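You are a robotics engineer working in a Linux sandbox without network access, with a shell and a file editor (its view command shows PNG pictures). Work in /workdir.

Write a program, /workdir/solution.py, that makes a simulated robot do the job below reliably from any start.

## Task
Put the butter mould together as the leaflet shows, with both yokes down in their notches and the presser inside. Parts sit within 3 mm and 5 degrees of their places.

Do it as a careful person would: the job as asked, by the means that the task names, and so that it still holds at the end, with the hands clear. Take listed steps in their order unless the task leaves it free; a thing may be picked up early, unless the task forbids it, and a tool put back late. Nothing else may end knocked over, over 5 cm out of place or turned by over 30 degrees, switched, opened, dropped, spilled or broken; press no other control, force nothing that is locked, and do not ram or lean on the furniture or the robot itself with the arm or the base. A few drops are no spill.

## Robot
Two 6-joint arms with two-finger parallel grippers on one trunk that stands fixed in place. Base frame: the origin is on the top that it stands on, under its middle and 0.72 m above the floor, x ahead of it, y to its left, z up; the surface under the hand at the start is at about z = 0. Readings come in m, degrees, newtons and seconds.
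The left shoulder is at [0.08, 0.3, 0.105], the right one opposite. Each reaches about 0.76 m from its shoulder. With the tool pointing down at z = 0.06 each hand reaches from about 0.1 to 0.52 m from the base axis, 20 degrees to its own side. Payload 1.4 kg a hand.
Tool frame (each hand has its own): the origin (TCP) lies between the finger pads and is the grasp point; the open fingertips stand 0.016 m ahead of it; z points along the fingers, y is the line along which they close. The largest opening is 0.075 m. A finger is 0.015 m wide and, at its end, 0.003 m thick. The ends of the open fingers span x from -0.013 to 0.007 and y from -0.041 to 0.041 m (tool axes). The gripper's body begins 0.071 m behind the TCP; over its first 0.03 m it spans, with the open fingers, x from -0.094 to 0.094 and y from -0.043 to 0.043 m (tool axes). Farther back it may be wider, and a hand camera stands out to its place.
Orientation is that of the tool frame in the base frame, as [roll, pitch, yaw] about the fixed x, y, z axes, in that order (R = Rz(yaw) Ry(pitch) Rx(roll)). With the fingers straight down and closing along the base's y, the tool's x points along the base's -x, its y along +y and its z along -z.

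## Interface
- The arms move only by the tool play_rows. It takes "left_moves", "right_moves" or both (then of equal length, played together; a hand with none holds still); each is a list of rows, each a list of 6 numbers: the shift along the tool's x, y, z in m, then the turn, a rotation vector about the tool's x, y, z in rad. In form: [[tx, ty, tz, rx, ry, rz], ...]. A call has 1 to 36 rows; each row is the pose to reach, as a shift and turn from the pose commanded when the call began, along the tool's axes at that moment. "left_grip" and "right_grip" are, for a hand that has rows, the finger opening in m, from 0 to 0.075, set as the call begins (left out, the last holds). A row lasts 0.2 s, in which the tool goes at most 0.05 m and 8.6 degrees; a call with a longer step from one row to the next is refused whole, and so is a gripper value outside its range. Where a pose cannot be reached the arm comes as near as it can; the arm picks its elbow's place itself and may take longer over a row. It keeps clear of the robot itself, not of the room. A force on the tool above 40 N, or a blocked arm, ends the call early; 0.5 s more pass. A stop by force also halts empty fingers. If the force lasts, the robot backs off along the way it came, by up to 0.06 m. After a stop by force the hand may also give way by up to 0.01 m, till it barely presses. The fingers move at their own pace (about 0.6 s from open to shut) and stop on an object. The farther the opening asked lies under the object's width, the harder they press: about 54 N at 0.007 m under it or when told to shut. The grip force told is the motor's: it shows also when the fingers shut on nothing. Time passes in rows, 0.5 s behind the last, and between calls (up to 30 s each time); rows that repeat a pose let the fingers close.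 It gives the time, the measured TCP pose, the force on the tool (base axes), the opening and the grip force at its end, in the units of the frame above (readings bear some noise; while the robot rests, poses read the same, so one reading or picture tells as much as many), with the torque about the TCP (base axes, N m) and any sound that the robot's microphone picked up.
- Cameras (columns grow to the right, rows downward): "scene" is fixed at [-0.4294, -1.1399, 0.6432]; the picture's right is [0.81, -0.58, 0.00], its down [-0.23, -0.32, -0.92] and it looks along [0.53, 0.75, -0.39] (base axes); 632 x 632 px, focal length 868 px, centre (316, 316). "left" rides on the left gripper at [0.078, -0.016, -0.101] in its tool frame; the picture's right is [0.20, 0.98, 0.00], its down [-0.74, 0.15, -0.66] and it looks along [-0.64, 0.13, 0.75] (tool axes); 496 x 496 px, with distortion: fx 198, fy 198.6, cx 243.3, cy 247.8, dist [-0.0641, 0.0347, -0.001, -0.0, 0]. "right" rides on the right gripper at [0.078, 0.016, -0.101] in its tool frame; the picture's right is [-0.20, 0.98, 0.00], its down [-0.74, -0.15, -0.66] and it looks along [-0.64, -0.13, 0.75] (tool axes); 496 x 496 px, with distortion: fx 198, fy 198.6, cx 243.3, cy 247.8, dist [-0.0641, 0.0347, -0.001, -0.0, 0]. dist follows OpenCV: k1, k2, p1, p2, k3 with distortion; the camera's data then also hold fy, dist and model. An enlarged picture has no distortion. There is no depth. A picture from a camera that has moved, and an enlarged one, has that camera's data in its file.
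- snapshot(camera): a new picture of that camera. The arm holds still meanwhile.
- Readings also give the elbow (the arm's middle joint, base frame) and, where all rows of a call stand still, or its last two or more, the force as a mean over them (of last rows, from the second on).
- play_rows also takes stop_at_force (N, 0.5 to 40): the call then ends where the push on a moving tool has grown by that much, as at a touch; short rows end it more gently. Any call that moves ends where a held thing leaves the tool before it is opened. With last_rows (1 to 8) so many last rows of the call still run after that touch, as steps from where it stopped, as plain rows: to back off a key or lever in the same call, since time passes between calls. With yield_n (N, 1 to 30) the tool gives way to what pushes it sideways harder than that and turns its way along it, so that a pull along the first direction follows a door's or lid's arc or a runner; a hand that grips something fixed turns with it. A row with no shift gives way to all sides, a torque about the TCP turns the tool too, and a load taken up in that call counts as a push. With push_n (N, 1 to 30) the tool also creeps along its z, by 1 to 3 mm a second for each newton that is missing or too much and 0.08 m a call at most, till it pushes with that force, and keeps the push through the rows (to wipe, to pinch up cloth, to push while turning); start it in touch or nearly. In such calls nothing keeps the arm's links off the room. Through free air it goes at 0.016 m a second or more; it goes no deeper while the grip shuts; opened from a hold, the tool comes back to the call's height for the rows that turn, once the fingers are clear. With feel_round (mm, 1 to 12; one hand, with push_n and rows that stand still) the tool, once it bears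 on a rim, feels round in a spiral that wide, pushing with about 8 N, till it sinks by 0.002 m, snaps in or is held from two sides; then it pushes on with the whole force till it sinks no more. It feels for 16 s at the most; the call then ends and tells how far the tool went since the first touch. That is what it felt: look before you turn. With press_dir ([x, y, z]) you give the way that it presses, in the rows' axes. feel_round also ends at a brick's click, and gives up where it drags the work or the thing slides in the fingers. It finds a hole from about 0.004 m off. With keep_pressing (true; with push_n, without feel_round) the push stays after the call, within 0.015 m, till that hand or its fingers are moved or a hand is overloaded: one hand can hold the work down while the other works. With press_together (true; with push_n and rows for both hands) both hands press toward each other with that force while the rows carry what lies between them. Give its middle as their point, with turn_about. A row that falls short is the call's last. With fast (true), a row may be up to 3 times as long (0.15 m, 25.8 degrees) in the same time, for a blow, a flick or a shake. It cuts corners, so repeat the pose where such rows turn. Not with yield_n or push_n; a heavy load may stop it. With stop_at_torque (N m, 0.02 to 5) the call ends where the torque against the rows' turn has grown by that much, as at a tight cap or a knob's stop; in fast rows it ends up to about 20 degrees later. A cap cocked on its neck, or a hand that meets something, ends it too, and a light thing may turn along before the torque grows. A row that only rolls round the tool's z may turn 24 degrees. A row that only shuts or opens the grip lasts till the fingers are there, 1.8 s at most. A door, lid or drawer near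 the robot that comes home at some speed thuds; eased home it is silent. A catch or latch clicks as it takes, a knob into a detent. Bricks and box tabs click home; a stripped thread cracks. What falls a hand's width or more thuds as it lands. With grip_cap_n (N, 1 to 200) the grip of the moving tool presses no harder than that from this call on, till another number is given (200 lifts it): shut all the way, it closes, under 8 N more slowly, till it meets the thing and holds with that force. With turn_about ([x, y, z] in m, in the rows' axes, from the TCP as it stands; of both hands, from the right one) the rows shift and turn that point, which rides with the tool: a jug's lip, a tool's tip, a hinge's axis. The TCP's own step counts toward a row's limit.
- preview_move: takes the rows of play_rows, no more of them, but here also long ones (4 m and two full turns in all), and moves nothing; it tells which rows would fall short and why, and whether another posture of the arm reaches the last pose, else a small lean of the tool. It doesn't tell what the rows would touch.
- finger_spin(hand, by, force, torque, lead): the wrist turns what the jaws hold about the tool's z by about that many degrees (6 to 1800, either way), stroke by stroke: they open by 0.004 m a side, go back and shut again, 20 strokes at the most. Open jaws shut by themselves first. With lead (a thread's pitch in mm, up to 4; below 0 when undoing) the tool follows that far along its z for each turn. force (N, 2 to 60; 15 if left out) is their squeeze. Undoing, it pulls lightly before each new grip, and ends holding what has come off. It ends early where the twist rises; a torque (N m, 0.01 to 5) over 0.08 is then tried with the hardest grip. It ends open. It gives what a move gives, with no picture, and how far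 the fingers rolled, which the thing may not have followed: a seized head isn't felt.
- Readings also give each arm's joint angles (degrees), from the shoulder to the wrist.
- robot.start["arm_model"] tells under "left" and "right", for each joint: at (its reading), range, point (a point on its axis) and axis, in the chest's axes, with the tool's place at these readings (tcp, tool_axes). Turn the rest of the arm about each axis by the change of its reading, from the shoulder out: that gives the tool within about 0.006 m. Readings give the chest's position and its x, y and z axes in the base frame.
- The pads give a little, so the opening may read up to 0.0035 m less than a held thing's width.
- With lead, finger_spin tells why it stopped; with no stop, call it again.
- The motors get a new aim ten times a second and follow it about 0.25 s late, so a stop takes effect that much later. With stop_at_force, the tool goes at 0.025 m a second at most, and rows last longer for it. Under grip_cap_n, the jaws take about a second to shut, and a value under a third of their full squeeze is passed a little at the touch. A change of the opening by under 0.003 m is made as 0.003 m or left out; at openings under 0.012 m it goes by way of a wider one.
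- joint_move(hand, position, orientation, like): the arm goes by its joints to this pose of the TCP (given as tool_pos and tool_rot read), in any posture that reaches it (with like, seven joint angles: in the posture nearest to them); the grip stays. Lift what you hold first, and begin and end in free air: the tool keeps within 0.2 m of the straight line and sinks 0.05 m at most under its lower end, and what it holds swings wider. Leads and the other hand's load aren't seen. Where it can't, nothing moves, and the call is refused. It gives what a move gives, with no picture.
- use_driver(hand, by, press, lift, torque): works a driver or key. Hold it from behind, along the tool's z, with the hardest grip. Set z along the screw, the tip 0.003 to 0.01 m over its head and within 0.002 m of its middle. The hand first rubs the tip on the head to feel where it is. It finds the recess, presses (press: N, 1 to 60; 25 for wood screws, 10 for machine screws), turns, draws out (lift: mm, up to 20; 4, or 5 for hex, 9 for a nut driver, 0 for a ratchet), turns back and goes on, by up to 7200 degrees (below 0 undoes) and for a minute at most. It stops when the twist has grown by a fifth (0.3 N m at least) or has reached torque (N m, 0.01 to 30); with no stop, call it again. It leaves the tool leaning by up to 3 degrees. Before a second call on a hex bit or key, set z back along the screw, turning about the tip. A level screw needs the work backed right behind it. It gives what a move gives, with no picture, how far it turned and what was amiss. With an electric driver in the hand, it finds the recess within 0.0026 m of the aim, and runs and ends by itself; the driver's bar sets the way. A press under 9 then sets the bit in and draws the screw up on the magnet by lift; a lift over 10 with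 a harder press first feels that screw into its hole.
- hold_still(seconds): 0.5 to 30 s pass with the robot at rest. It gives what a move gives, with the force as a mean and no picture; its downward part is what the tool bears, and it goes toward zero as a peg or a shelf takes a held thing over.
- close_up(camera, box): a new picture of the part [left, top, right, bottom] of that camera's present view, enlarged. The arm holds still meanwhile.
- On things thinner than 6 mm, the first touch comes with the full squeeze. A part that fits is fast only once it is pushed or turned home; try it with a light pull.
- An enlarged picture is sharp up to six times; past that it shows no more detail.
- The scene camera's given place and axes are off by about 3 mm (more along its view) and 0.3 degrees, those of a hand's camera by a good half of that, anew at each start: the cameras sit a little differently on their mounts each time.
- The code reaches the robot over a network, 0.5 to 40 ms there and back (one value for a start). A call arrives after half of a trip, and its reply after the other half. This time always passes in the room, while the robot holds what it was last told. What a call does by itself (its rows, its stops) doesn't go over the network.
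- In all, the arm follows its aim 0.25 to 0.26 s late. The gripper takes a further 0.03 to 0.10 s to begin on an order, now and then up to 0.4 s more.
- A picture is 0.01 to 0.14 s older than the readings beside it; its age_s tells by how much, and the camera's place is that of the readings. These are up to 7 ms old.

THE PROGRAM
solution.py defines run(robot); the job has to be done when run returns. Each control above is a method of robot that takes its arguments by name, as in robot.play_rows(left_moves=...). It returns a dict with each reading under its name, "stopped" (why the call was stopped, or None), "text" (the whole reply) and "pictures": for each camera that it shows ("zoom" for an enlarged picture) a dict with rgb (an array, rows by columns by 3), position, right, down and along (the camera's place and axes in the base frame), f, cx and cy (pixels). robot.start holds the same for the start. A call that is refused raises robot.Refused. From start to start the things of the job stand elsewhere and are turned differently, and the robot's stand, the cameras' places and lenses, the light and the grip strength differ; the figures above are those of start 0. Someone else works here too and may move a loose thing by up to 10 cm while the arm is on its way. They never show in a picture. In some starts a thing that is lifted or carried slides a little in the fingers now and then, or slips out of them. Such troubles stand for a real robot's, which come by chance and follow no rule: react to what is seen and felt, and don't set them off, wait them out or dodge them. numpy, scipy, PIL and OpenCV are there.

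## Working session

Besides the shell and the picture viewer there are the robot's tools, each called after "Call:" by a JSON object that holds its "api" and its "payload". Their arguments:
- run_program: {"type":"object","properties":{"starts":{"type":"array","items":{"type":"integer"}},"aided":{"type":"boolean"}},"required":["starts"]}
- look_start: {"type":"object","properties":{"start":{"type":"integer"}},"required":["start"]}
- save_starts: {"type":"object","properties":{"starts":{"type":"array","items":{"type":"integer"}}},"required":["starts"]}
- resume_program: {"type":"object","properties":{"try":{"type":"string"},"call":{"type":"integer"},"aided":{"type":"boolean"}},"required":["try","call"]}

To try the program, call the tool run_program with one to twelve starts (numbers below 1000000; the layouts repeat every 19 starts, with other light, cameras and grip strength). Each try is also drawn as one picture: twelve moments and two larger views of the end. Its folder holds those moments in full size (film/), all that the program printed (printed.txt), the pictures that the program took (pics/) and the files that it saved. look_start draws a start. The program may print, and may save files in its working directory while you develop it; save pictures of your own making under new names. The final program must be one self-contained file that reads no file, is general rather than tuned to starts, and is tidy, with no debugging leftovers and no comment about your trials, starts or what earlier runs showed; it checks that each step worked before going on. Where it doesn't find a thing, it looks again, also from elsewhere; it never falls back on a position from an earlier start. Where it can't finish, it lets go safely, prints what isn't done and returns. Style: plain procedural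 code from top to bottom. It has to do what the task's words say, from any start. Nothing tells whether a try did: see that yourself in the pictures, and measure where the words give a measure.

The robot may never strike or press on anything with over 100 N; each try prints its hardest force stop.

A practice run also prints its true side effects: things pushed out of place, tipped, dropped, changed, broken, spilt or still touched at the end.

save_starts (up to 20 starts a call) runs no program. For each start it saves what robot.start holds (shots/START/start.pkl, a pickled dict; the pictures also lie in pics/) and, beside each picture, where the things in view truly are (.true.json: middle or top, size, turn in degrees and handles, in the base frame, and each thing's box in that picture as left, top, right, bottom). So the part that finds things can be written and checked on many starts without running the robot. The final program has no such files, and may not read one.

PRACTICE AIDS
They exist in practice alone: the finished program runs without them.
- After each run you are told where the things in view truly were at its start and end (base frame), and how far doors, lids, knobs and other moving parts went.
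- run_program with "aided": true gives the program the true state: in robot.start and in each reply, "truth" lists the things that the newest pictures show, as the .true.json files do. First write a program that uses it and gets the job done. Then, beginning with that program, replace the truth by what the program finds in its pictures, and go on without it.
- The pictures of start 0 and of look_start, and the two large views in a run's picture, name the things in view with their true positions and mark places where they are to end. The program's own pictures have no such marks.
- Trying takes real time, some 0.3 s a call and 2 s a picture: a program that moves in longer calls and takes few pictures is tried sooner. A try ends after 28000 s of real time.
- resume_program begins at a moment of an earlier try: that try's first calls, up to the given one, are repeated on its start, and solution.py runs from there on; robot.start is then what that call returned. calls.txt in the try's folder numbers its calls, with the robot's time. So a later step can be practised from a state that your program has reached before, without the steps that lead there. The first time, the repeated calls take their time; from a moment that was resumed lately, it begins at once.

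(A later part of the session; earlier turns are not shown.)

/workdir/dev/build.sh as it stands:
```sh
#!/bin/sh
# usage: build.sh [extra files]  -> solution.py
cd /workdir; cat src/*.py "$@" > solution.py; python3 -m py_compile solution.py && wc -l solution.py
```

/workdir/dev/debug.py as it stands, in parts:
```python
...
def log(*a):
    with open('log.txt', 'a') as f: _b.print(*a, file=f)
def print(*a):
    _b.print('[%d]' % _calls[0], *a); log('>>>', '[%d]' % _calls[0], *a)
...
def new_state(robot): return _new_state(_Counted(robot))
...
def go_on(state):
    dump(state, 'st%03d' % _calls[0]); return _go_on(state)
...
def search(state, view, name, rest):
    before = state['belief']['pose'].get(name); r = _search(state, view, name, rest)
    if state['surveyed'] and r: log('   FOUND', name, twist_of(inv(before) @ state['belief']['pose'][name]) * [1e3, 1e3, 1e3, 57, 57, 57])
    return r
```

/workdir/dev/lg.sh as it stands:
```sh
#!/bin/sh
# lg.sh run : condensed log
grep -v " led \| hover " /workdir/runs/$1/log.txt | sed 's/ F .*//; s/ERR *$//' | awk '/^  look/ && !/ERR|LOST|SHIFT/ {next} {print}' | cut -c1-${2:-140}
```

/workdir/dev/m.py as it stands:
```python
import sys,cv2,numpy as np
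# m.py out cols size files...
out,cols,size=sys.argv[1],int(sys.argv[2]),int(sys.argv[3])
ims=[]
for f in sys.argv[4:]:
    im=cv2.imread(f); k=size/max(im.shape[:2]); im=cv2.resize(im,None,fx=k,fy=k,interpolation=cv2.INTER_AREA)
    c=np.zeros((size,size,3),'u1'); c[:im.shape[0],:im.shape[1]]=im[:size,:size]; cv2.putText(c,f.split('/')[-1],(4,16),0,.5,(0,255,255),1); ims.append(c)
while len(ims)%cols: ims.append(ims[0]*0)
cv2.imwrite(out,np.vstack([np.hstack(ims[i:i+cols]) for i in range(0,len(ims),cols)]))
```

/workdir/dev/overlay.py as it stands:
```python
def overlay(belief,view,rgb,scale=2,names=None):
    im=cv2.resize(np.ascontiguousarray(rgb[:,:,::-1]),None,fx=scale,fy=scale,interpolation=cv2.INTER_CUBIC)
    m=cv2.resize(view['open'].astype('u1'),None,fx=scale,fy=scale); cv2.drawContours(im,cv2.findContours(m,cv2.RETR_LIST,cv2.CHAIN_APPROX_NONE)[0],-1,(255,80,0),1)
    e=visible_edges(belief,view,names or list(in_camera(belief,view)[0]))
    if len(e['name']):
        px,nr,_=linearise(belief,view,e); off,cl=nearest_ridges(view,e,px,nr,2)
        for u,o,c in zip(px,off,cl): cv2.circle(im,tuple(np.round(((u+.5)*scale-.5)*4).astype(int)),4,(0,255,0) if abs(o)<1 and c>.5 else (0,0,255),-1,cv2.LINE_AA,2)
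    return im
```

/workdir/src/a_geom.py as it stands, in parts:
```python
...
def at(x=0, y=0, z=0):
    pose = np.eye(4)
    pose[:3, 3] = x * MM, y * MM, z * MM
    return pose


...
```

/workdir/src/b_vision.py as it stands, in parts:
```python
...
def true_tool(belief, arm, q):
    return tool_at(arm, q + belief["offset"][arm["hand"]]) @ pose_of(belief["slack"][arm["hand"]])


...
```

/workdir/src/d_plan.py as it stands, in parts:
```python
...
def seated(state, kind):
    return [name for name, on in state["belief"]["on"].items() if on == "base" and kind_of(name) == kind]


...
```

Call:
{"api": "run_program", "payload": {"starts": [21,22,23,24,25,26,27,28,29,30,31,32], "aided": true}}

```text
start 21: the program ran to its end; ended at 464 s after 261 calls; force stops 0; side effects: none; picture: runs/020_start21/film.png
truly, at the start (base frame, m): carved mould base middle [0.299, -0.201, 0.011], turned -135.0 degrees; mould side middle [0.345, 0.118, 0.046], turned 0.0 degrees; mould end middle [0.325, -0.334, 0.046], turned -90.0 degrees; mould yoke middle [0.168, 0.181, 0.019], turned 124.0 degrees; mould side middle [0.345, 0.062, 0.046], turned 0.0 degrees; mould end middle [0.325, -0.386, 0.046], turned -90.0 degrees; mould yoke middle [0.349, -0.02, 0.019], turned -122.0 degrees; butter presser middle [0.303, -0.484, 0.05], turned -167.0 degrees; leaflet middle [0.58, -0.271, 0.133], turned -84.0 degrees; cream crock middle [0.685, 0.35, 0.075], turned -90.0 degrees; butter crock middle [0.695, -0.61, 0.045], turned -90.0 degrees
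truly, at the end (base frame, m): carved mould base middle [0.298, -0.2, 0.011], turned -135.0 degrees; mould side middle [0.323, -0.225, 0.05], turned -135.0 degrees; mould end middle [0.255, -0.241, 0.05], turned -135.0 degrees; mould yoke middle [0.242, -0.254, 0.076], turned -136.0 degrees; mould side middle [0.273, -0.174, 0.05], turned 45.0 degrees; mould end middle [0.341, -0.157, 0.05], turned -136.0 degrees; mould yoke middle [0.354, -0.145, 0.076], turned -136.0 degrees; butter presser middle [0.251, -0.462, 0.05], turned -161.0 degrees
[256]   !! play_rows stopped in row 5 (right hand): the held thing left the tool; the commanded pose is now the measured one ['heard: thud']
[257] DROP presser has left the fingers
[261] The mould is put together.

start 22: the program ran to its end; ended at 532 s after 299 calls; force stops 0; side effects: none; picture: runs/020_start22/film.png
truly, at the start (base frame, m): carved mould base middle [0.278, -0.187, 0.011], turned -140.0 degrees; mould side middle [0.345, 0.018, 0.046], turned 0.0 degrees; mould end middle [0.325, -0.434, 0.046], turned -90.0 degrees; mould yoke middle [0.314, 0.086, 0.019], turned -107.0 degrees; mould side middle [0.345, -0.038, 0.046], turned 0.0 degrees; mould end middle [0.325, -0.486, 0.046], turned -90.0 degrees; mould yoke middle [0.486, 0.122, 0.019], turned -144.0 degrees; butter presser middle [0.53, -0.467, 0.05], turned 65.0 degrees; cream crock middle [0.685, 0.25, 0.075], turned -90.0 degrees
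truly, at the end (base frame, m): carved mould base middle [0.277, -0.188, 0.011], turned -141.0 degrees; mould side middle [0.299, -0.216, 0.05], turned -141.0 degrees; mould end middle [0.324, -0.151, 0.05], turned -141.0 degrees; mould yoke middle [0.337, -0.139, 0.076], turned 39.0 degrees; mould side middle [0.254, -0.16, 0.05], turned 39.0 degrees; mould end middle [0.23, -0.226, 0.05], turned -141.0 degrees; mould yoke middle [0.216, -0.237, 0.076], turned 39.0 degrees; butter presser middle [0.275, -0.188, 0.072], turned 39.0 degrees
[299] The mould is put together.

start 23: the program ran to its end; ended at 471 s after 265 calls; force stops 0; side effects: none; picture: runs/020_start23/film.png
truly, at the start (base frame, m): carved mould base middle [0.34, -0.151, 0.011], turned -122.0 degrees; mould side middle [0.295, 0.068, 0.046], turned 0.0 degrees; mould end middle [0.275, -0.384, 0.046], turned -90.0 degrees; mould yoke middle [0.274, 0.156, 0.019], turned 98.0 degrees; mould side middle [0.295, 0.012, 0.046], turned 0.0 degrees; mould end middle [0.275, -0.436, 0.046], turned -90.0 degrees; mould yoke middle [0.265, 0.275, 0.019], turned 53.0 degrees; butter presser middle [0.431, -0.403, 0.05], turned 112.0 degrees; leaflet middle [0.62, -0.19, 0.133], turned -94.0 degrees; cream crock middle [0.635, 0.3, 0.075], turned -90.0 degrees; butter crock middle [0.645, -0.66, 0.045], turned -90.0 degrees
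truly, at the end (base frame, m): carved mould base middle [0.34, -0.149, 0.011], turned -123.0 degrees; mould side middle [0.369, -0.169, 0.05], turned -123.0 degrees; mould end middle [0.372, -0.098, 0.05], turned -123.0 degrees; mould yoke middle [0.382, -0.083, 0.076], turned 57.0 degrees; mould side middle [0.309, -0.13, 0.05], turned 57.0 degrees; mould end middle [0.306, -0.199, 0.05], turned -123.0 degrees; mould yoke middle [0.297, -0.215, 0.076], turned -123.0 degrees; butter presser middle [0.338, -0.15, 0.072], turned 57.0 degrees
[265] The mould is put together.

start 24: the program ran to its end; ended at 391 s after 222 calls; force stops 0; side effects: none; picture: runs/020_start24/film.png
truly, at the start (base frame, m): carved mould base middle [0.236, 0.029, 0.011], turned 15.0 degrees; mould side middle [0.345, 0.268, 0.046], turned 0.0 degrees; mould end middle [0.325, -0.184, 0.046], turned -90.0 degrees; mould yoke middle [0.213, 0.345, 0.019], turned 89.0 degrees; mould side middle [0.345, 0.212, 0.046], turned 0.0 degrees; mould end middle [0.325, -0.236, 0.046], turned -90.0 degrees; mould yoke middle [0.444, -0.033, 0.019], turned -179.0 degrees; butter presser middle [0.237, -0.408, 0.05], turned 47.0 degrees; leaflet middle [0.615, 0.016, 0.133], turned -97.0 degrees; butter crock middle [0.695, -0.46, 0.045], turned -90.0 degrees; cream crock middle [0.685, 0.5, 0.075], turned -90.0 degrees
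truly, at the end (base frame, m): carved mould base middle [0.237, 0.028, 0.011], turned 15.0 degrees; mould side middle [0.246, -0.007, 0.05], turned -166.0 degrees; mould end middle [0.295, 0.042, 0.05], turned 15.0 degrees; mould yoke middle [0.284, 0.147, 0.007], turned -75.0 degrees; mould side middle [0.228, 0.062, 0.05], turned 15.0 degrees; mould end middle [0.179, 0.012, 0.05], turned 15.0 degrees; mould yoke middle [0.162, 0.007, 0.076], turned -165.0 degrees; butter presser middle [0.237, -0.408, 0.05], turned 47.0 degrees
[217]   !! play_rows stopped in row 7 (left hand): the held thing left the tool; the commanded pose is now the measured one []
[218] DROP yoke 2 has left the fingers
[222] mould yoke [0.284, 0.147, 0.007] 90 -75.0
[222] The mould is put together.

start 25: the program ran to its end; ended at 80 s after 38 calls; force stops 0; side effects: none; picture: runs/020_start25/film.png
truly, at the start (base frame, m): carved mould base middle [0.396, -0.184, 0.011], turned -129.0 degrees; mould side middle [0.345, 0.068, 0.046], turned 0.0 degrees; mould end middle [0.325, -0.384, 0.046], turned -90.0 degrees; mould yoke middle [0.47, 0.238, 0.019], turned 111.0 degrees; mould side middle [0.345, 0.012, 0.046], turned 0.0 degrees; mould end middle [0.325, -0.436, 0.046], turned -90.0 degrees; mould yoke middle [0.346, 0.124, 0.019], turned 95.0 degrees; butter presser middle [0.349, -0.586, 0.05], turned 72.0 degrees; leaflet middle [0.648, -0.266, 0.133], turned -85.0 degrees; cream crock middle [0.685, 0.3, 0.075], turned -90.0 degrees
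truly, at the end (base frame, m): carved mould base middle [0.396, -0.184, 0.011], turned -129.0 degrees; mould side middle [0.345, 0.068, 0.046], turned 0.0 degrees; mould end middle [0.325, -0.384, 0.046], turned -90.0 degrees; mould yoke middle [0.47, 0.238, 0.019], turned 111.0 degrees; mould side middle [0.345, 0.012, 0.046], turned 0.0 degrees; mould end middle [0.325, -0.436, 0.046], turned -90.0 degrees; mould yoke middle [0.346, 0.124, 0.019], turned 95.0 degrees; butter presser middle [0.349, -0.586, 0.05], turned 72.0 degrees
[33]   !! play_rows stopped in row 8 (right hand): the held thing left the tool; the commanded pose is now the measured one []
[34] DROP side 2 has left the fingers
[38] The mould is put together.

start 26: the program ran to its end; ended at 531 s after 301 calls; force stops 0; side effects: none; picture: runs/020_start26/film.png
truly, at the start (base frame, m): carved mould base middle [0.25, -0.216, 0.011], turned 164.0 degrees; mould side middle [0.295, 0.018, 0.046], turned 0.0 degrees; mould end middle [0.275, -0.434, 0.046], turned -90.0 degrees; mould yoke middle [0.346, 0.202, 0.019], turned -80.0 degrees; mould side middle [0.295, -0.038, 0.046], turned 0.0 degrees; mould end middle [0.275, -0.486, 0.046], turned -90.0 degrees; mould yoke middle [0.392, -0.097, 0.019], turned 74.0 degrees; butter presser middle [0.329, -0.575, 0.05], turned -160.0 degrees; cream crock middle [0.635, 0.25, 0.075], turned -90.0 degrees; leaflet middle [0.571, -0.348, 0.133], turned -88.0 degrees
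truly, at the end (base frame, m): carved mould base middle [0.25, -0.216, 0.011], turned 164.0 degrees; mould end middle [0.275, -0.434, 0.046], turned -90.0 degrees; mould yoke middle [0.346, 0.202, 0.019], turned -80.0 degrees; mould end middle [0.275, -0.486, 0.046], turned -90.0 degrees; butter presser middle [0.329, -0.575, 0.05], turned -160.0 degrees
[36] Setback: not found: leaflet
[69] Setback: not found: presser
[102] Setback: not found: presser
[135] Setback: not found: presser
[168] Setback: not found: presser
[201] Setback: not found: presser
[234] Setback: not found: presser
[267] Setback: not found: presser
[300] Setback: not found: presser
[301] Not done: side 1, side 2, end 1, end 2, yoke 1, yoke 2, presser

start 27: the program ran to its end; ended at 535 s after 291 calls; force stops 0; side effects: none; picture: runs/020_start27/film.png
truly, at the start (base frame, m): carved mould base middle [0.319, -0.154, 0.011], turned 117.0 degrees; mould side middle [0.345, 0.118, 0.046], turned 0.0 degrees; mould end middle [0.325, -0.334, 0.046], turned -90.0 degrees; mould yoke middle [0.148, 0.163, 0.019], turned -57.0 degrees; mould side middle [0.345, 0.062, 0.046], turned 0.0 degrees; mould end middle [0.325, -0.386, 0.046], turned -90.0 degrees; mould yoke middle [0.443, 0.243, 0.019], turned -61.0 degrees; butter presser middle [0.326, -0.543, 0.05], turned 92.0 degrees; cream crock middle [0.685, 0.35, 0.075], turned -90.0 degrees; leaflet middle [0.658, -0.111, 0.133], turned -100.0 degrees; butter crock middle [0.695, -0.61, 0.045], turned -90.0 degrees
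truly, at the end (base frame, m): carved mould base middle [0.318, -0.15, 0.011], turned 117.0 degrees; mould side middle [0.286, -0.167, 0.05], turned 117.0 degrees; mould end middle [0.345, -0.204, 0.05], turned -63.0 degrees; mould yoke middle [0.283, -0.08, 0.076], turned -63.0 degrees; mould side middle [0.35, -0.134, 0.05], turned -63.0 degrees; mould end middle [0.291, -0.097, 0.05], turned -63.0 degrees; mould yoke middle [0.353, -0.22, 0.076], turned 117.0 degrees; butter presser middle [0.318, -0.151, 0.072], turned 116.0 degrees
[291] The mould is put together.

start 28: the program ran to its end; ended at 467 s after 260 calls; force stops 0; side effects: none; picture: runs/020_start28/film.png
truly, at the start (base frame, m): carved mould base middle [0.231, -0.067, 0.011], turned -161.0 degrees; mould side middle [0.345, 0.168, 0.046], turned 0.0 degrees; mould end middle [0.325, -0.284, 0.046], turned -90.0 degrees; mould yoke middle [0.337, 0.252, 0.019], turned -76.0 degrees; mould side middle [0.345, 0.112, 0.046], turned 0.0 degrees; mould end middle [0.325, -0.336, 0.046], turned -90.0 degrees; mould yoke middle [0.309, 0.331, 0.019], turned 131.0 degrees; butter presser middle [0.437, -0.157, 0.05], turned 92.0 degrees; cream crock middle [0.685, 0.4, 0.075], turned -90.0 degrees; leaflet middle [0.637, 0.01, 0.133], turned -77.0 degrees; butter crock middle [0.695, -0.56, 0.045], turned -90.0 degrees
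truly, at the end (base frame, m): carved mould base middle [0.232, -0.065, 0.011], turned -163.0 degrees; mould side middle [0.221, -0.031, 0.05], turned 17.0 degrees; mould end middle [0.175, -0.083, 0.05], turned 17.0 degrees; mould yoke middle [0.306, -0.042, 0.076], turned -163.0 degrees; mould side middle [0.243, -0.1, 0.05], turned -163.0 degrees; mould end middle [0.289, -0.048, 0.05], turned 17.0 degrees; mould yoke middle [0.158, -0.089, 0.076], turned 17.0 degrees; butter presser middle [0.233, -0.066, 0.072], turned -163.0 degrees
[260] The mould is put together.

start 29: the program ran to its end; ended at 418 s after 240 calls; force stops 0; side effects: none; picture: runs/020_start29/film.png
truly, at the start (base frame, m): carved mould base middle [0.35, -0.279, 0.011], turned -55.0 degrees; mould side middle [0.295, 0.018, 0.046], turned 0.0 degrees; mould end middle [0.275, -0.434, 0.046], turned -90.0 degrees; mould yoke middle [0.392, 0.077, 0.019], turned -76.0 degrees; mould side middle [0.295, -0.038, 0.046], turned 0.0 degrees; mould end middle [0.275, -0.486, 0.046], turned -90.0 degrees; mould yoke middle [0.227, 0.156, 0.019], turned -179.0 degrees; butter presser middle [0.349, -0.623, 0.05], turned 8.0 degrees; leaflet middle [0.576, -0.373, 0.133], turned -90.0 degrees; cream crock middle [0.635, 0.25, 0.075], turned -90.0 degrees
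truly, at the end (base frame, m): carved mould base middle [0.35, -0.28, 0.011], turned -55.0 degrees; mould side middle [0.32, -0.3, 0.05], turned 125.0 degrees; mould end middle [0.383, -0.33, 0.05], turned -55.0 degrees; mould yoke middle [0.394, -0.344, 0.076], turned -55.0 degrees; mould side middle [0.379, -0.259, 0.05], turned -55.0 degrees; mould end middle [0.315, -0.231, 0.05], turned -55.0 degrees; mould yoke middle [0.305, -0.216, 0.076], turned 125.0 degrees; butter presser middle [0.349, -0.281, 0.072], turned 125.0 degrees
[240] The mould is put together.

start 30: the program ran to its end; ended at 541 s after 304 calls; force stops 0; side effects: none; picture: runs/020_start30/film.png
truly, at the start (base frame, m): carved mould base middle [0.429, -0.135, 0.011], turned 175.0 degrees; mould side middle [0.345, 0.168, 0.046], turned 0.0 degrees; mould end middle [0.325, -0.284, 0.046], turned -90.0 degrees; mould yoke middle [0.359, 0.266, 0.019], turned 176.0 degrees; mould side middle [0.345, 0.112, 0.046], turned 0.0 degrees; mould end middle [0.325, -0.336, 0.046], turned -90.0 degrees; mould yoke middle [0.21, -0.036, 0.019], turned 84.0 degrees; butter presser middle [0.243, -0.546, 0.05], turned -10.0 degrees; cream crock middle [0.685, 0.4, 0.075], turned -90.0 degrees; leaflet middle [0.678, -0.115, 0.133], turned -93.0 degrees; butter crock middle [0.695, -0.56, 0.045], turned -90.0 degrees
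truly, at the end (base frame, m): carved mould base middle [0.428, -0.138, 0.011], turned 175.0 degrees; mould side middle [0.424, -0.175, 0.05], turned 175.0 degrees; mould end middle [0.488, -0.144, 0.05], turned -5.0 degrees; mould yoke middle [0.505, -0.145, 0.076], turned 175.0 degrees; mould side middle [0.431, -0.103, 0.05], turned -5.0 degrees; mould end middle [0.368, -0.134, 0.05], turned -5.0 degrees; mould yoke middle [0.35, -0.132, 0.076], turned 175.0 degrees; butter presser middle [0.427, -0.139, 0.072], turned -5.0 degrees
[157] Setback: end 1 is not seen where it should be
[162] Setback: end 1 is not seen where it should be
[304] The mould is put together.

start 31: the program ran to its end; ended at 495 s after 284 calls; force stops 0; side effects: none; picture: runs/020_start31/film.png
truly, at the start (base frame, m): carved mould base middle [0.386, -0.007, 0.011], turned -29.0 degrees; mould side middle [0.345, 0.268, 0.046], turned 0.0 degrees; mould end middle [0.325, -0.184, 0.046], turned -90.0 degrees; mould yoke middle [0.138, 0.438, 0.019], turned 82.0 degrees; mould side middle [0.345, 0.212, 0.046], turned 0.0 degrees; mould end middle [0.325, -0.236, 0.046], turned -90.0 degrees; mould yoke middle [0.326, 0.374, 0.019], turned -25.0 degrees; butter presser middle [0.303, -0.376, 0.05], turned 55.0 degrees; butter crock middle [0.695, -0.46, 0.045], turned -90.0 degrees; cream crock middle [0.685, 0.5, 0.075], turned -90.0 degrees; leaflet middle [0.675, 0.05, 0.133], turned -95.0 degrees
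truly, at the end (base frame, m): carved mould base middle [0.384, -0.007, 0.011], turned -30.0 degrees; mould side middle [0.402, 0.024, 0.05], turned -30.0 degrees; mould end middle [0.436, -0.037, 0.05], turned -30.0 degrees; mould yoke middle [0.316, 0.032, 0.076], turned 150.0 degrees; mould side middle [0.366, -0.038, 0.05], turned 150.0 degrees; mould end middle [0.332, 0.023, 0.05], turned -30.0 degrees; mould yoke middle [0.451, -0.046, 0.076], turned 150.0 degrees; butter presser middle [0.383, -0.007, 0.072], turned 150.0 degrees
[284] The mould is put together.

start 32: the program ran to its end; ended at 527 s after 297 calls; force stops 0; side effects: none; picture: runs/020_start32/film.png
truly, at the start (base frame, m): carved mould base middle [0.317, 0.002, 0.011], turned 126.0 degrees; mould side middle [0.345, 0.268, 0.046], turned 0.0 degrees; mould end middle [0.325, -0.184, 0.046], turned -90.0 degrees; mould yoke middle [0.408, 0.413, 0.019], turned 63.0 degrees; mould side middle [0.345, 0.212, 0.046], turned 0.0 degrees; mould end middle [0.325, -0.236, 0.046], turned -90.0 degrees; mould yoke middle [0.247, 0.159, 0.019], turned 77.0 degrees; butter presser middle [0.389, -0.37, 0.05], turned -35.0 degrees; leaflet middle [0.652, -0.102, 0.133], turned -79.0 degrees; butter crock middle [0.695, -0.46, 0.045], turned -90.0 degrees; cream crock middle [0.685, 0.5, 0.075], turned -90.0 degrees
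truly, at the end (base frame, m): carved mould base middle [0.317, 0.004, 0.011], turned 125.0 degrees; mould side middle [0.287, -0.016, 0.05], turned 125.0 degrees; mould end middle [0.283, 0.053, 0.05], turned -55.0 degrees; mould yoke middle [0.361, -0.06, 0.076], turned -56.0 degrees; mould side middle [0.346, 0.024, 0.05], turned -55.0 degrees; mould end middle [0.351, -0.046, 0.05], turned -56.0 degrees; mould yoke middle [0.273, 0.068, 0.076], turned -56.0 degrees; butter presser middle [0.317, 0.002, 0.072], turned -56.0 degrees
[297] The mould is put together.
```

```bash
cd /workdir; for s in 21 24 25; do echo == $s; grep -v " led \| hover " runs/020_start$s/log.txt | tail -14 | cut -c1-150; tail -16 runs/020_start$s/calls.txt | tr '\n' ';'; echo; done; echo; sh dev/lg.sh 020_start26 150 | head -24;  sh dev/lg.sh 020_start30 150 | grep -B8 -A10 "not seen" | head -40; grep -h "SHIFTED" runs/020_*/log.txt | wc -l
```

```text
== 21
  look 82 c243 scene base:151/0.95 yoke1:39/0.41  
TAKE presser right call 243 [ 0.  0. 86.] [ 0.3 -0.1 -1. ]
  look 83 c245 right   
  look 84 c248 right   
  look 85 c253 right presser:121/0.91   ERR presser[-6  0  0]
 fit presser call 255 right (-1, 1) hold [-1.3  0.2 86.5]
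>>> [256]   !! play_rows stopped in row 5 (right hand): the held thing left the tool; the commanded pose is now the measured one ['heard: thud']
  base moved [-0.  0.] 0.0 q [-24.  -6.  87.  82.  -1. -21.]
>>> [257] DROP presser has left the fingers
  look 86 c258 left  LOST ['presser'] 
   FOUND presser [-57.3 -34.7   0.   -0.   -0.    0.1]
  look 87 c259 right base:210/0.77 end1:22/0.27 presser:118/0.32  
  look 88 c261 scene base:213/0.69  
>>> [261] The mould is put together.
246 442.2 s play_rows;247 444.9 s play_rows;248 445.0 s close_up;249 446.5 s play_rows;250 447.6 s play_rows;251 449.1 s play_rows;252 451.2 s play_rows;253 451.2 s close_up;254 452.5 s play_rows;255 455.5 s play_rows;256 457.6 s play_rows;257 458.3 s joint_move;258 458.3 s close_up;259 459.2 s close_up;260 463.8 s play_rows;261 463.8 s close_up;
== 24
  look 72 c208 scene base:213/0.95 end1:39/0.59 end2:54/0.19   ERR end2[-1  2  0] yoke1[-1  3  1] presser[-10   0   0]
TAKE yoke 2 left call 210 [ 0.   0.  44.5] [ 0.3  0.  -1. ]
  look 73 c212 left base:106/0.75   ERR yoke1[-1  3  1] presser[-10   0   0]
  look 74 c214 left base:106/0.88   ERR end2[-1  2  0] yoke1[-1  3  1] presser[-10   0   0]
>>> [217]   !! play_rows stopped in row 7 (left hand): the held thing left the tool; the commanded pose is now the measured one []
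>>> [218] DROP yoke 2 has left the fingers
  look 75 c219 left base:103/0.83 yoke2:121/0.33 LOST ['yoke 2']  ERR yoke1[-1  3  1] presser[-10   0   0]
   SHIFTED presser  [-9.6  1.4  0.  -0.  -0.   1.5]
  look 76 c220 right  LOST ['yoke 2']  ERR yoke1[-1  3  1] presser[-18  -6   0]
   SHIFTED presser  [ 7.5 -0.6 -0.  -0.  -0.  -0.8]
   FOUND yoke 2 [  8.9 -22.5  -0.    0.    0.   13.1]
  look 77 c222 scene base:251/0.86 end1:39/0.41 yoke2:141/0.35   ERR yoke2[  1 -16  12] yoke2-tilt90 end2[-1  3  0] yoke1[-1  3  1] presser[-12   0   
>>> [222] mould yoke [0.284, 0.147, 0.007] 90 -75.0
>>> [222] The mould is put together.
207 370.6 s close_up;208 371.0 s close_up;209 372.8 s play_rows;210 374.9 s play_rows;211 377.1 s play_rows;212 377.1 s close_up;213 379.5 s play_rows;214 379.6 s close_up;215 381.0 s play_rows;216 382.5 s play_rows;217 384.4 s play_rows;218 385.1 s joint_move;219 385.1 s close_up;220 386.3 s close_up;221 391.0 s play_rows;222 391.0 s close_up;
== 25
  look 5 c16 right base:402/0.48 leaflet:60/0.20 LOST ['end rack'] 
  look 6 c18 right base:407/0.87 leaflet:73/0.51  
  look 7 c20 right base:435/0.98  
TAKE side 2 right call 20 [ 0.  0. 52.] [ 0.3  0.  -1. ]
  look 8 c22 right base:522/0.98   ERR presser[-11  -1   0]
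  look 9 c26 right base:346/0.99   ERR presser[-11  -1   0]
  look 10 c31 right base:438/0.99 side2:154/0.97   ERR side2[ 3  1 -1] presser[-11  -1   0]
>>> [33]   !! play_rows stopped in row 8 (right hand): the held thing left the tool; the commanded pose is now the measured one []
>>> [34] DROP side 2 has left the fingers
  look 11 c35 left  LOST ['side 2']  ERR yoke1[10  0  0]
  look 12 c36 right base:524/0.98   ERR side2[ 4  0 -8] presser[-12  -1   0]
   SHIFTED side 2  [ 2.9  7.2  0.   0.6 -0.1 -0.7]
  look 13 c38 scene base:370/0.97   ERR side2[ 6  7 -8] presser[-11  -1   0]
>>> [38] The mould is put together.
23 56.9 s play_rows;24 58.2 s play_rows;25 61.1 s play_rows;26 61.1 s close_up;27 62.9 s play_rows;28 64.0 s play_rows;29 65.5 s play_rows;30 67.7 s play_rows;31 67.7 s close_up;32 69.2 s play_rows;33 71.9 s play_rows;34 72.6 s joint_move;35 72.6 s close_up;36 73.6 s close_up;37 80.0 s play_rows;38 80.0 s close_up;

  look 1 c5 scene  LOST ['base', 'side rack', 'yoke 1', 'yoke 2'] 
  look 2 c7 left presser:129/0.59 LOST ['base', 'side rack', 'yoke 1', 'yoke 2'] 
  look 3 c9 left  LOST ['base', 'side rack', 'yoke 1', 'yoke 2'] 
  look 4 c11 left  LOST ['base', 'side rack', 'yoke 1', 'yoke 2'] 
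  look 5 c14 right leaflet:73/0.30 LOST ['base', 'side rack', 'yoke 1', 'yoke 2'] 
  look 6 c16 right leaflet:195/0.00 presser:38/0.39 LOST ['base', 'side rack', 'yoke 1', 'yoke 2'] 
  look 7 c18 right leaflet:134/0.28 LOST ['base', 'side rack', 'yoke 1', 'yoke 2'] 
  look 8 c21 left presser:75/0.41 LOST ['base', 'leaflet', 'side rack', 'yoke 1', 'yoke 2'] 
  look 9 c23 left presser:39/0.44 LOST ['base', 'leaflet', 'side rack', 'yoke 1', 'yoke 2'] 
  look 10 c25 left  LOST ['base', 'leaflet', 'side rack', 'yoke 1', 'yoke 2'] 
  look 11 c27 left  LOST ['base', 'leaflet', 'side rack', 'yoke 1', 'yoke 2'] 
  look 12 c30 right  LOST ['leaflet'] 
  look 13 c32 right endrack:16/0.38 base:350/0.96 LOST ['leaflet'] 
  look 14 c34 right endrack:78/0.29 base:282/0.98 LOST ['leaflet'] 
  look 15 c36 right endrack:82/0.30 LOST ['leaflet'] 
>>> [36] Setback: not found: leaflet
>>> [69] Setback: not found: presser
>>> [102] Setback: not found: presser
>>> [135] Setback: not found: presser
>>> [168] Setback: not found: presser
>>> [201] Setback: not found: presser
>>> [234] Setback: not found: presser
>>> [267] Setback: not found: presser
>>> [300] Setback: not found: presser
      leans -0.4 2.1
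      leans -0.3 -0.1
      end [ 0.   0.5 -0.6] [-0.1  0.1 -0. ]
  base moved [-0.1 -0.1] 0.0 q [ 28.  14. 101.  54. -14. -57.]
TAKE end 1 right call 137 [ 0.  0. 54.] [ 0.4  0.  -0.9]
 fit end 1 call 148 right (-1, 1) hold [ 1.8 -0.5 52.4]
      end [-3.7  3.8 86.6] [-0.4  0.5 44.8]
  base moved [-0. -0.] -0.1 q [ 21.  25.  68.  62.  -9. -20.]
>>> [157] Setback: end 1 is not seen where it should be
 fit end 1 call 159 right (-1, 1) hold [ 1.8 -0.5 52.4]
      end [-4.5  4.3 85.6] [-0.3  0.2 45. ]
  base moved [ 0. -0.] 0.0 q [ 20.  25.  69.  61.  -9. -20.]
>>> [162] Setback: end 1 is not seen where it should be
 fit end 1 call 164 right (-1, 1) hold [ 1.8 -0.5 52.4]
      leans 0.3 -0.1
      end [ 0.3 -0.2 -0.9] [-0.1 -0.  -0.1]
  base moved [-0.1  0.1] 0.1 q [ 17.  36.  70.  62. -23. -68.]
  look 62 c181 right base:170/0.93 end1:64/0.47 LOST ['end 1'] 
  look 63 c182 scene base:286/0.94 side2:149/0.41 end2:46/0.22 LOST ['end 1'] 
TAKE yoke 1 right call 184 [ 0.   0.  44.4] [ 0.1  0.  -1. ]
  look 65 c186 right base:92/0.30 LOST ['base'] 
  look 66 c188 right base:36/0.78   ERR end1[ 0  3 -1]
 fit yoke 1 call 196 right (-1, 1) hold [ 0.2  0.2 45.1]
18
```

```bash
cd /workdir; python3 - <<'EOF'
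import glob,re,numpy as np
for f in sorted(glob.glob('runs/020_*/log.txt')):
    out=[]
    for l in open(f):
        m=re.search(r'(SHIFTED|FOUND) (\w+ ?\d?) ?(held)? ?\[(.*)\]',l)
        if m:
            v=np.array(m.group(4).split(),float)
            out.append('%s %s%s %s'%(m.group(1)[0],m.group(2),'*' if m.group(3) else '',str(v.round().astype(int).tolist()).replace(' ','')))
    print(f[5:-8],*out[:9],sep=' | ')
EOF
cd runs; python3 ../dev/m.py /tmp/a.jpg 3 600 $(ls 020_start24/v*.jpg | tail -3) 020_start26/v001.jpg 020_start26/v006.jpg 020_start26/v007.jpg
```

```text
020_start21 | S side 2* [-1,0,-16,0,0,0] | S side 2* [2,0,-5,0,-2,0] | S side 1* [-1,0,-4,0,1,0] | F presser  [-57,-35,0,0,0,0]
020_start22 | S side 2* [9,1,-24,0,-8,0] | S side 2* [-3,0,-3,0,3,0] | S yoke 2* [-3,0,-1,0,1,0] | S yoke 2* [2,0,5,0,0,0]
020_start23 | S yoke 2 [4,6,0,0,0,0]
020_start24 | S side 2* [-2,1,-25,0,-1,0] | S presser  [-10,1,0,0,0,2] | S presser  [8,-1,0,0,0,-1] | F yoke 2 [9,-22,0,0,0,13]
020_start25 | S side 2 [3,7,0,1,0,-1]
020_start26
020_start27 | S side 1* [-3,0,-3,0,4,0]
020_start28 | S side 1* [4,0,-8,0,-4,0] | S side 2* [-1,0,-5,0,1,0] | S end 1* [1,0,-3,0,-4,0] | S end 1* [2,0,-5,0,1,0] | S end 2* [2,0,-12,0,-4,0]
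020_start29
020_start30
020_start31
020_start32 | F presser  [37,-68,0,0,0,0]
```

View /tmp/a.jpg

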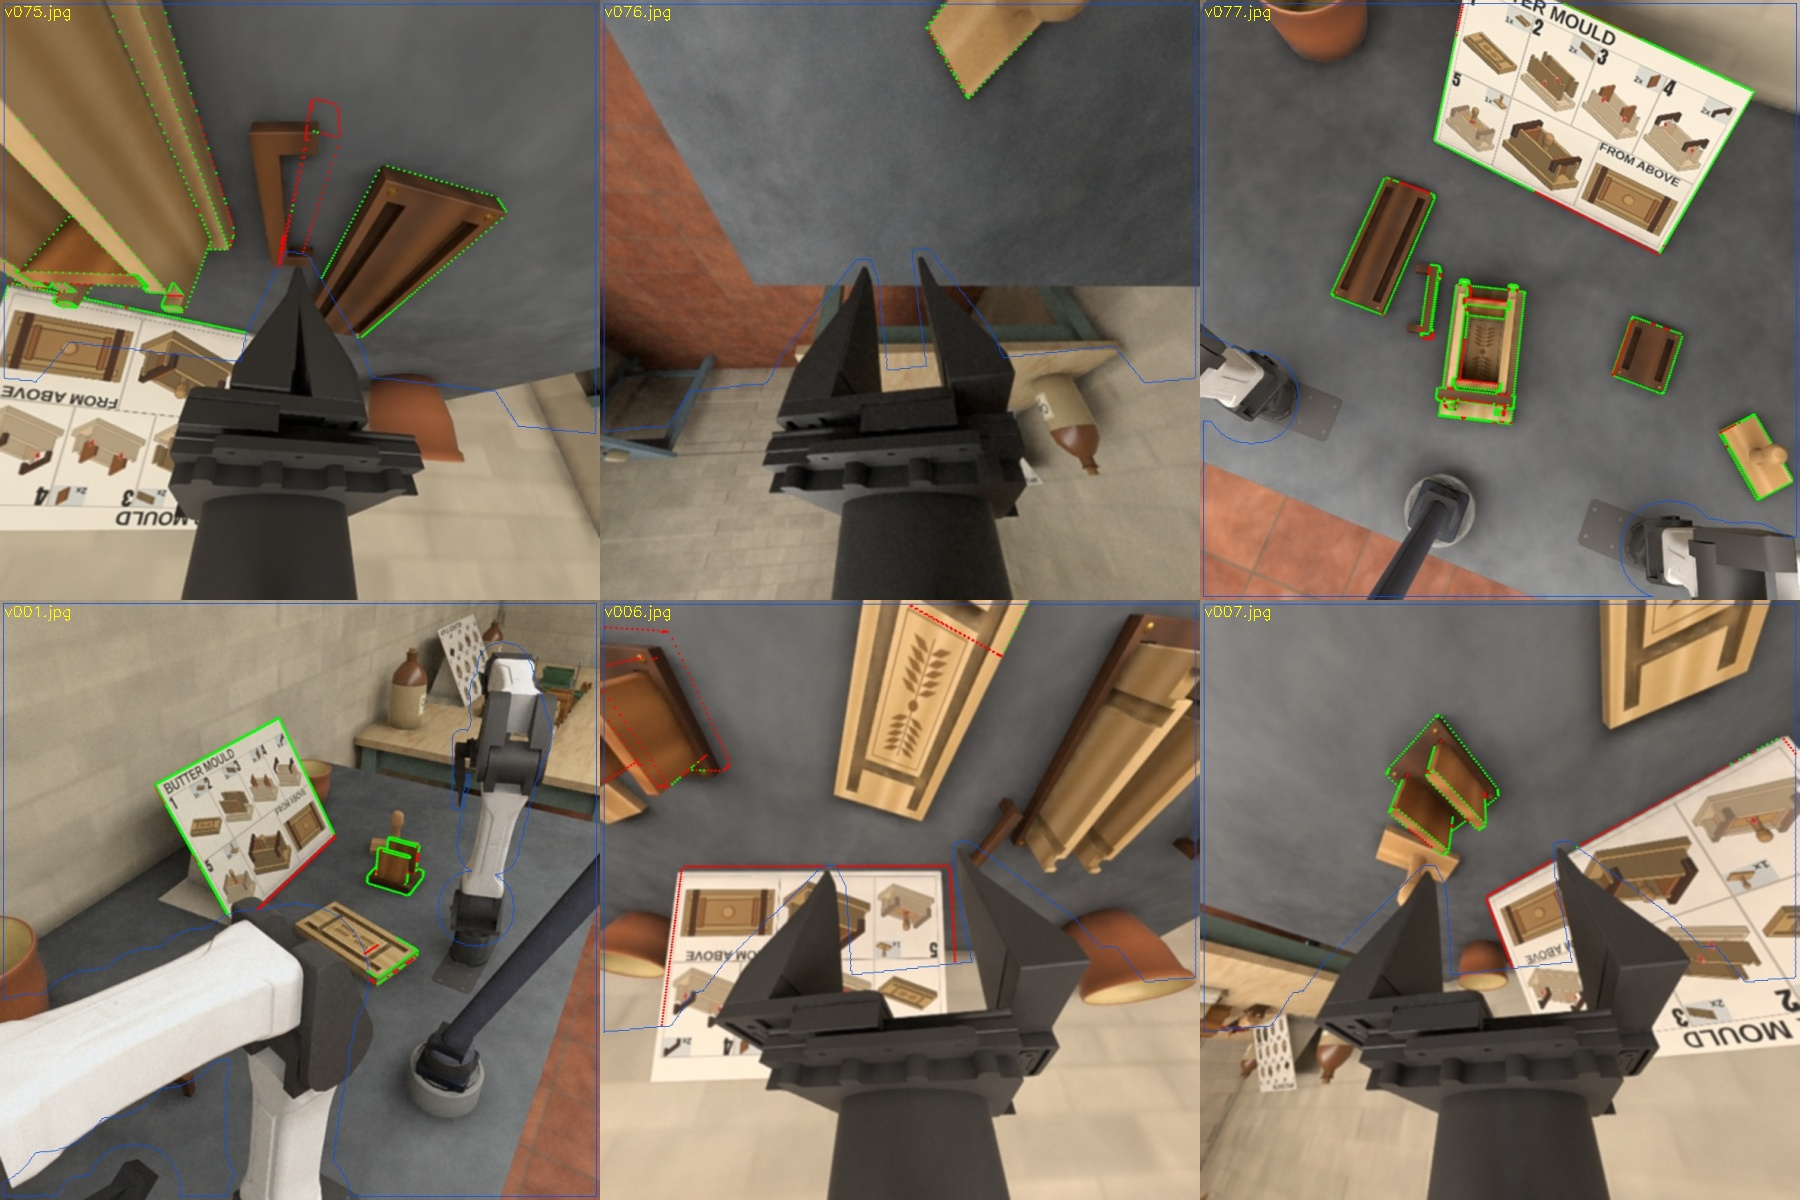

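```bash
cd /workdir; cat > dev/x_deep.py <<'EOF'


_grasps = grasps
def grasps(kind):
    poses, costs = _grasps(kind)
    return (at(z=-20) @ poses if kind == "side" else poses), costs
_play = play
def play(state, arm, aims, opening=None):
    try: _play(state, arm, aims, opening)
    finally:
        if arm['load']:
            r = state['robot'].r.close_up(camera=arm['hand'], box=[0, 0, 495, 495]); t = [t for t in r['truth'] if 'side' in t['name']]
            T = true_tool(state['belief'], arm, arm['q'])[:3, 3]
            if t:
                t = min(t, key=lambda t: norm(np.array(t['centre'])[:2] - T[:2])); print('t %.1f' % r['t'], 'tool', T * 1e3, 'part-tool', (t['centre'] - T) * 1e3, t['tilt'], arm['width'], r[arm['hand'] + '_grasp_force'])
def run(robot):
    state = new_state(robot)
    for i in range(5):
        try: go_on(state)
        except Setback as e: print(e); return
        if seated(state, 'side'): return
EOF
sh dev/build.sh dev/debug.py dev/x_deep.py
```

```text
1833 solution.py
```

Call:
{"api": "run_program", "payload": {"starts": [25,24,22], "aided": true}}

```text
start 25: the program crashed; ended at 64 s after 30 calls; force stops 0; side effects: bm side1 is still touched; picture: runs/021_start25/film.png
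truly, at the start (base frame, m): carved mould base middle [0.396, -0.184, 0.011], turned -129.0 degrees; mould side middle [0.345, 0.068, 0.046], turned 0.0 degrees; mould end middle [0.325, -0.384, 0.046], turned -90.0 degrees; mould yoke middle [0.47, 0.238, 0.019], turned 111.0 degrees; mould side middle [0.345, 0.012, 0.046], turned 0.0 degrees; mould end middle [0.325, -0.436, 0.046], turned -90.0 degrees; mould yoke middle [0.346, 0.124, 0.019], turned 95.0 degrees; butter presser middle [0.349, -0.586, 0.05], turned 72.0 degrees; leaflet middle [0.648, -0.266, 0.133], turned -85.0 degrees; cream crock middle [0.685, 0.3, 0.075], turned -90.0 degrees
truly, at the end (base frame, m): carved mould base middle [0.396, -0.184, 0.011], turned -129.0 degrees; mould side middle [0.345, 0.068, 0.046], turned 0.0 degrees; mould end middle [0.325, -0.384, 0.046], turned -90.0 degrees; mould yoke middle [0.47, 0.238, 0.019], turned 111.0 degrees; mould side middle [0.344, 0.012, 0.084], turned 0.0 degrees; mould end middle [0.325, -0.436, 0.046], turned -90.0 degrees; mould yoke middle [0.346, 0.124, 0.019], turned 95.0 degrees; butter presser middle [0.349, -0.586, 0.05], turned 72.0 degrees; leaflet middle [0.648, -0.266, 0.133], turned -85.0 degrees; cream crock middle [0.685, 0.3, 0.075], turned -90.0 degrees
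Traceback (most recent call last):
  File "solution.py", line 1831, in run
    try: go_on(state)
         ~~~~~^^^^^^^
  File "solution.py", line 1790, in go_on
    dump(state, 'st%03d' % _calls[0]); return _go_on(state)
                                              ~~~~~~^^^^^^^
  File "solution.py", line 1618, in go_on
    pick(state, arm, name, hold)
    ~~~~^^^^^^^^^^^^^^^^^^^^^^^^
  File "solution.py", line 1793, in pick
    log('TAKE', name, arm['hand'], 'call', _calls[0], hold[:3, 3] * 1e3, hold[:3, 2]); return _pick(state, arm, name, hold)
                                                                                              ~~~~~^^^^^^^^^^^^^^^^^^^^^^^^
  File "solution.py", line 1415, in pick
    rise(state, arm, 40)
    ~~~~^^^^^^^^^^^^^^^^
  File "solution.py", line 1351, in rise
    slide(state, arm, [at(z=height * share) @ tool for share in (0.2, 0.4, 0.7, 1)], 0.2)
    ~~~~~^^^^^^^^^^^^^^^^^^^^^^^^^^^^^^^^^^^^^^^^^^^^^^^^^^^^^^^^^^^^^^^^^^^^^^^^^^^^^^^^
  File "solution.py", line 1346, in slide
    glide(state, arm, [arm["q"], *path[np.isfinite(path).all(1)].clip(JOINT_LOW, JOINT_HIGH)], pace)
    ~~~~~^^^^^^^^^^^^^^^^^^^^^^^^^^^^^^^^^^^^^^^^^^^^^^^^^^^^^^^^^^^^^^^^^^^^^^^^^^^^^^^^^^^^^^^^^^^
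  File "solution.py", line 886, in glide
    play(state, arm, [*aims, aims[-1]], opening)
    ~~~~^^^^^^^^^^^^^^^^^^^^^^^^^^^^^^^^^^^^^^^^
  File "solution.py", line 1827, in play
    t = min(t, key=lambda t: norm(np.array(t['centre'])[:2] - T[:2])); print('t %.1f' % r['t'], 'tool', T * 1e3, 'part-tool', (t['centre'] - T) * 1e3, t['tilt'], arm['width'], r[arm['hand'] + '_grasp_force'])
                                                                                        ~^^^^^
KeyError: 't'

start 24: the program crashed; ended at 60 s after 32 calls; force stops 0; side effects: bm side0 is still touched; picture: runs/021_start24/film.png
truly, at the start (base frame, m): carved mould base middle [0.236, 0.029, 0.011], turned 15.0 degrees; mould side middle [0.345, 0.268, 0.046], turned 0.0 degrees; mould end middle [0.325, -0.184, 0.046], turned -90.0 degrees; mould yoke middle [0.213, 0.345, 0.019], turned 89.0 degrees; mould side middle [0.345, 0.212, 0.046], turned 0.0 degrees; mould end middle [0.325, -0.236, 0.046], turned -90.0 degrees; mould yoke middle [0.444, -0.033, 0.019], turned -179.0 degrees; butter presser middle [0.237, -0.408, 0.05], turned 47.0 degrees; leaflet middle [0.615, 0.016, 0.133], turned -97.0 degrees; butter crock middle [0.695, -0.46, 0.045], turned -90.0 degrees; cream crock middle [0.685, 0.5, 0.075], turned -90.0 degrees
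truly, at the end (base frame, m): carved mould base middle [0.236, 0.029, 0.011], turned 15.0 degrees; mould side middle [0.344, 0.269, 0.079], turned 0.0 degrees; mould end middle [0.325, -0.184, 0.046], turned -90.0 degrees; mould yoke middle [0.213, 0.345, 0.019], turned 89.0 degrees; mould side middle [0.345, 0.212, 0.046], turned 0.0 degrees; mould end middle [0.325, -0.236, 0.046], turned -90.0 degrees; mould yoke middle [0.444, -0.033, 0.019], turned -179.0 degrees; butter presser middle [0.237, -0.408, 0.05], turned 47.0 degrees; leaflet middle [0.615, 0.016, 0.133], turned -97.0 degrees; cream crock middle [0.685, 0.5, 0.075], turned -90.0 degrees
Traceback (most recent call last):
  File "solution.py", line 1831, in run
    try: go_on(state)
         ~~~~~^^^^^^^
  File "solution.py", line 1790, in go_on
    dump(state, 'st%03d' % _calls[0]); return _go_on(state)
                                              ~~~~~~^^^^^^^
  File "solution.py", line 1618, in go_on
    pick(state, arm, name, hold)
    ~~~~^^^^^^^^^^^^^^^^^^^^^^^^
  File "solution.py", line 1793, in pick
    log('TAKE', name, arm['hand'], 'call', _calls[0], hold[:3, 3] * 1e3, hold[:3, 2]); return _pick(state, arm, name, hold)
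                                                                                              ~~~~~^^^^^^^^^^^^^^^^^^^^^^^^
  File "solution.py", line 1415, in pick
    rise(state, arm, 40)
    ~~~~^^^^^^^^^^^^^^^^
  File "solution.py", line 1351, in rise
    slide(state, arm, [at(z=height * share) @ tool for share in (0.2, 0.4, 0.7, 1)], 0.2)
    ~~~~~^^^^^^^^^^^^^^^^^^^^^^^^^^^^^^^^^^^^^^^^^^^^^^^^^^^^^^^^^^^^^^^^^^^^^^^^^^^^^^^^
  File "solution.py", line 1346, in slide
    glide(state, arm, [arm["q"], *path[np.isfinite(path).all(1)].clip(JOINT_LOW, JOINT_HIGH)], pace)
    ~~~~~^^^^^^^^^^^^^^^^^^^^^^^^^^^^^^^^^^^^^^^^^^^^^^^^^^^^^^^^^^^^^^^^^^^^^^^^^^^^^^^^^^^^^^^^^^^
  File "solution.py", line 886, in glide
    play(state, arm, [*aims, aims[-1]], opening)
    ~~~~^^^^^^^^^^^^^^^^^^^^^^^^^^^^^^^^^^^^^^^^
  File "solution.py", line 1827, in play
    t = min(t, key=lambda t: norm(np.array(t['centre'])[:2] - T[:2])); print('t %.1f' % r['t'], 'tool', T * 1e3, 'part-tool', (t['centre'] - T) * 1e3, t['tilt'], arm['width'], r[arm['hand'] + '_grasp_force'])
                                                                                        ~^^^^^
KeyError: 't'

start 22: the program crashed; ended at 53 s after 28 calls; force stops 0; side effects: bm side1 is still touched; picture: runs/021_start22/film.png
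truly, at the start (base frame, m): carved mould base middle [0.278, -0.187, 0.011], turned -140.0 degrees; mould side middle [0.345, 0.018, 0.046], turned 0.0 degrees; mould end middle [0.325, -0.434, 0.046], turned -90.0 degrees; mould yoke middle [0.314, 0.086, 0.019], turned -107.0 degrees; mould side middle [0.345, -0.038, 0.046], turned 0.0 degrees; mould end middle [0.325, -0.486, 0.046], turned -90.0 degrees; mould yoke middle [0.486, 0.122, 0.019], turned -144.0 degrees; butter presser middle [0.53, -0.467, 0.05], turned 65.0 degrees; cream crock middle [0.685, 0.25, 0.075], turned -90.0 degrees
truly, at the end (base frame, m): carved mould base middle [0.278, -0.187, 0.011], turned -140.0 degrees; mould side middle [0.345, 0.018, 0.046], turned 0.0 degrees; mould end middle [0.325, -0.434, 0.046], turned -90.0 degrees; mould yoke middle [0.314, 0.086, 0.019], turned -107.0 degrees; mould side middle [0.344, -0.039, 0.081], turned 0.0 degrees; mould yoke middle [0.486, 0.122, 0.019], turned -144.0 degrees; butter presser middle [0.53, -0.467, 0.05], turned 65.0 degrees; leaflet middle [0.631, -0.169, 0.133], turned -93.0 degrees; cream crock middle [0.685, 0.25, 0.075], turned -90.0 degrees
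Traceback (most recent call last):
  File "solution.py", line 1831, in run
    try: go_on(state)
         ~~~~~^^^^^^^
  File "solution.py", line 1790, in go_on
    dump(state, 'st%03d' % _calls[0]); return _go_on(state)
                                              ~~~~~~^^^^^^^
  File "solution.py", line 1618, in go_on
    pick(state, arm, name, hold)
    ~~~~^^^^^^^^^^^^^^^^^^^^^^^^
  File "solution.py", line 1793, in pick
    log('TAKE', name, arm['hand'], 'call', _calls[0], hold[:3, 3] * 1e3, hold[:3, 2]); return _pick(state, arm, name, hold)
                                                                                              ~~~~~^^^^^^^^^^^^^^^^^^^^^^^^
  File "solution.py", line 1415, in pick
    rise(state, arm, 40)
    ~~~~^^^^^^^^^^^^^^^^
  File "solution.py", line 1351, in rise
    slide(state, arm, [at(z=height * share) @ tool for share in (0.2, 0.4, 0.7, 1)], 0.2)
    ~~~~~^^^^^^^^^^^^^^^^^^^^^^^^^^^^^^^^^^^^^^^^^^^^^^^^^^^^^^^^^^^^^^^^^^^^^^^^^^^^^^^^
  File "solution.py", line 1346, in slide
    glide(state, arm, [arm["q"], *path[np.isfinite(path).all(1)].clip(JOINT_LOW, JOINT_HIGH)], pace)
    ~~~~~^^^^^^^^^^^^^^^^^^^^^^^^^^^^^^^^^^^^^^^^^^^^^^^^^^^^^^^^^^^^^^^^^^^^^^^^^^^^^^^^^^^^^^^^^^^
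  File "solution.py", line 886, in glide
    play(state, arm, [*aims, aims[-1]], opening)
    ~~~~^^^^^^^^^^^^^^^^^^^^^^^^^^^^^^^^^^^^^^^^
  File "solution.py", line 1827, in play
    t = min(t, key=lambda t: norm(np.array(t['centre'])[:2] - T[:2])); print('t %.1f' % r['t'], 'tool', T * 1e3, 'part-tool', (t['centre'] - T) * 1e3, t['tilt'], arm['width'], r[arm['hand'] + '_grasp_force'])
                                                                                        ~^^^^^
KeyError: 't'
```

```bash
cd /workdir; sed -i "s/print('t %.1f' % r\['t'\], 'tool'/print('t %.1f' % state['robot'].reply.get('t', 0), 'tool'/; s/, r\[arm\['hand'\] + '_grasp_force'\])/, state['robot'].reply.get(arm['hand'] + '_grasp_force'))/" dev/x_deep.py; sh dev/build.sh dev/debug.py dev/x_deep.py
```

```text
1833 solution.py
```

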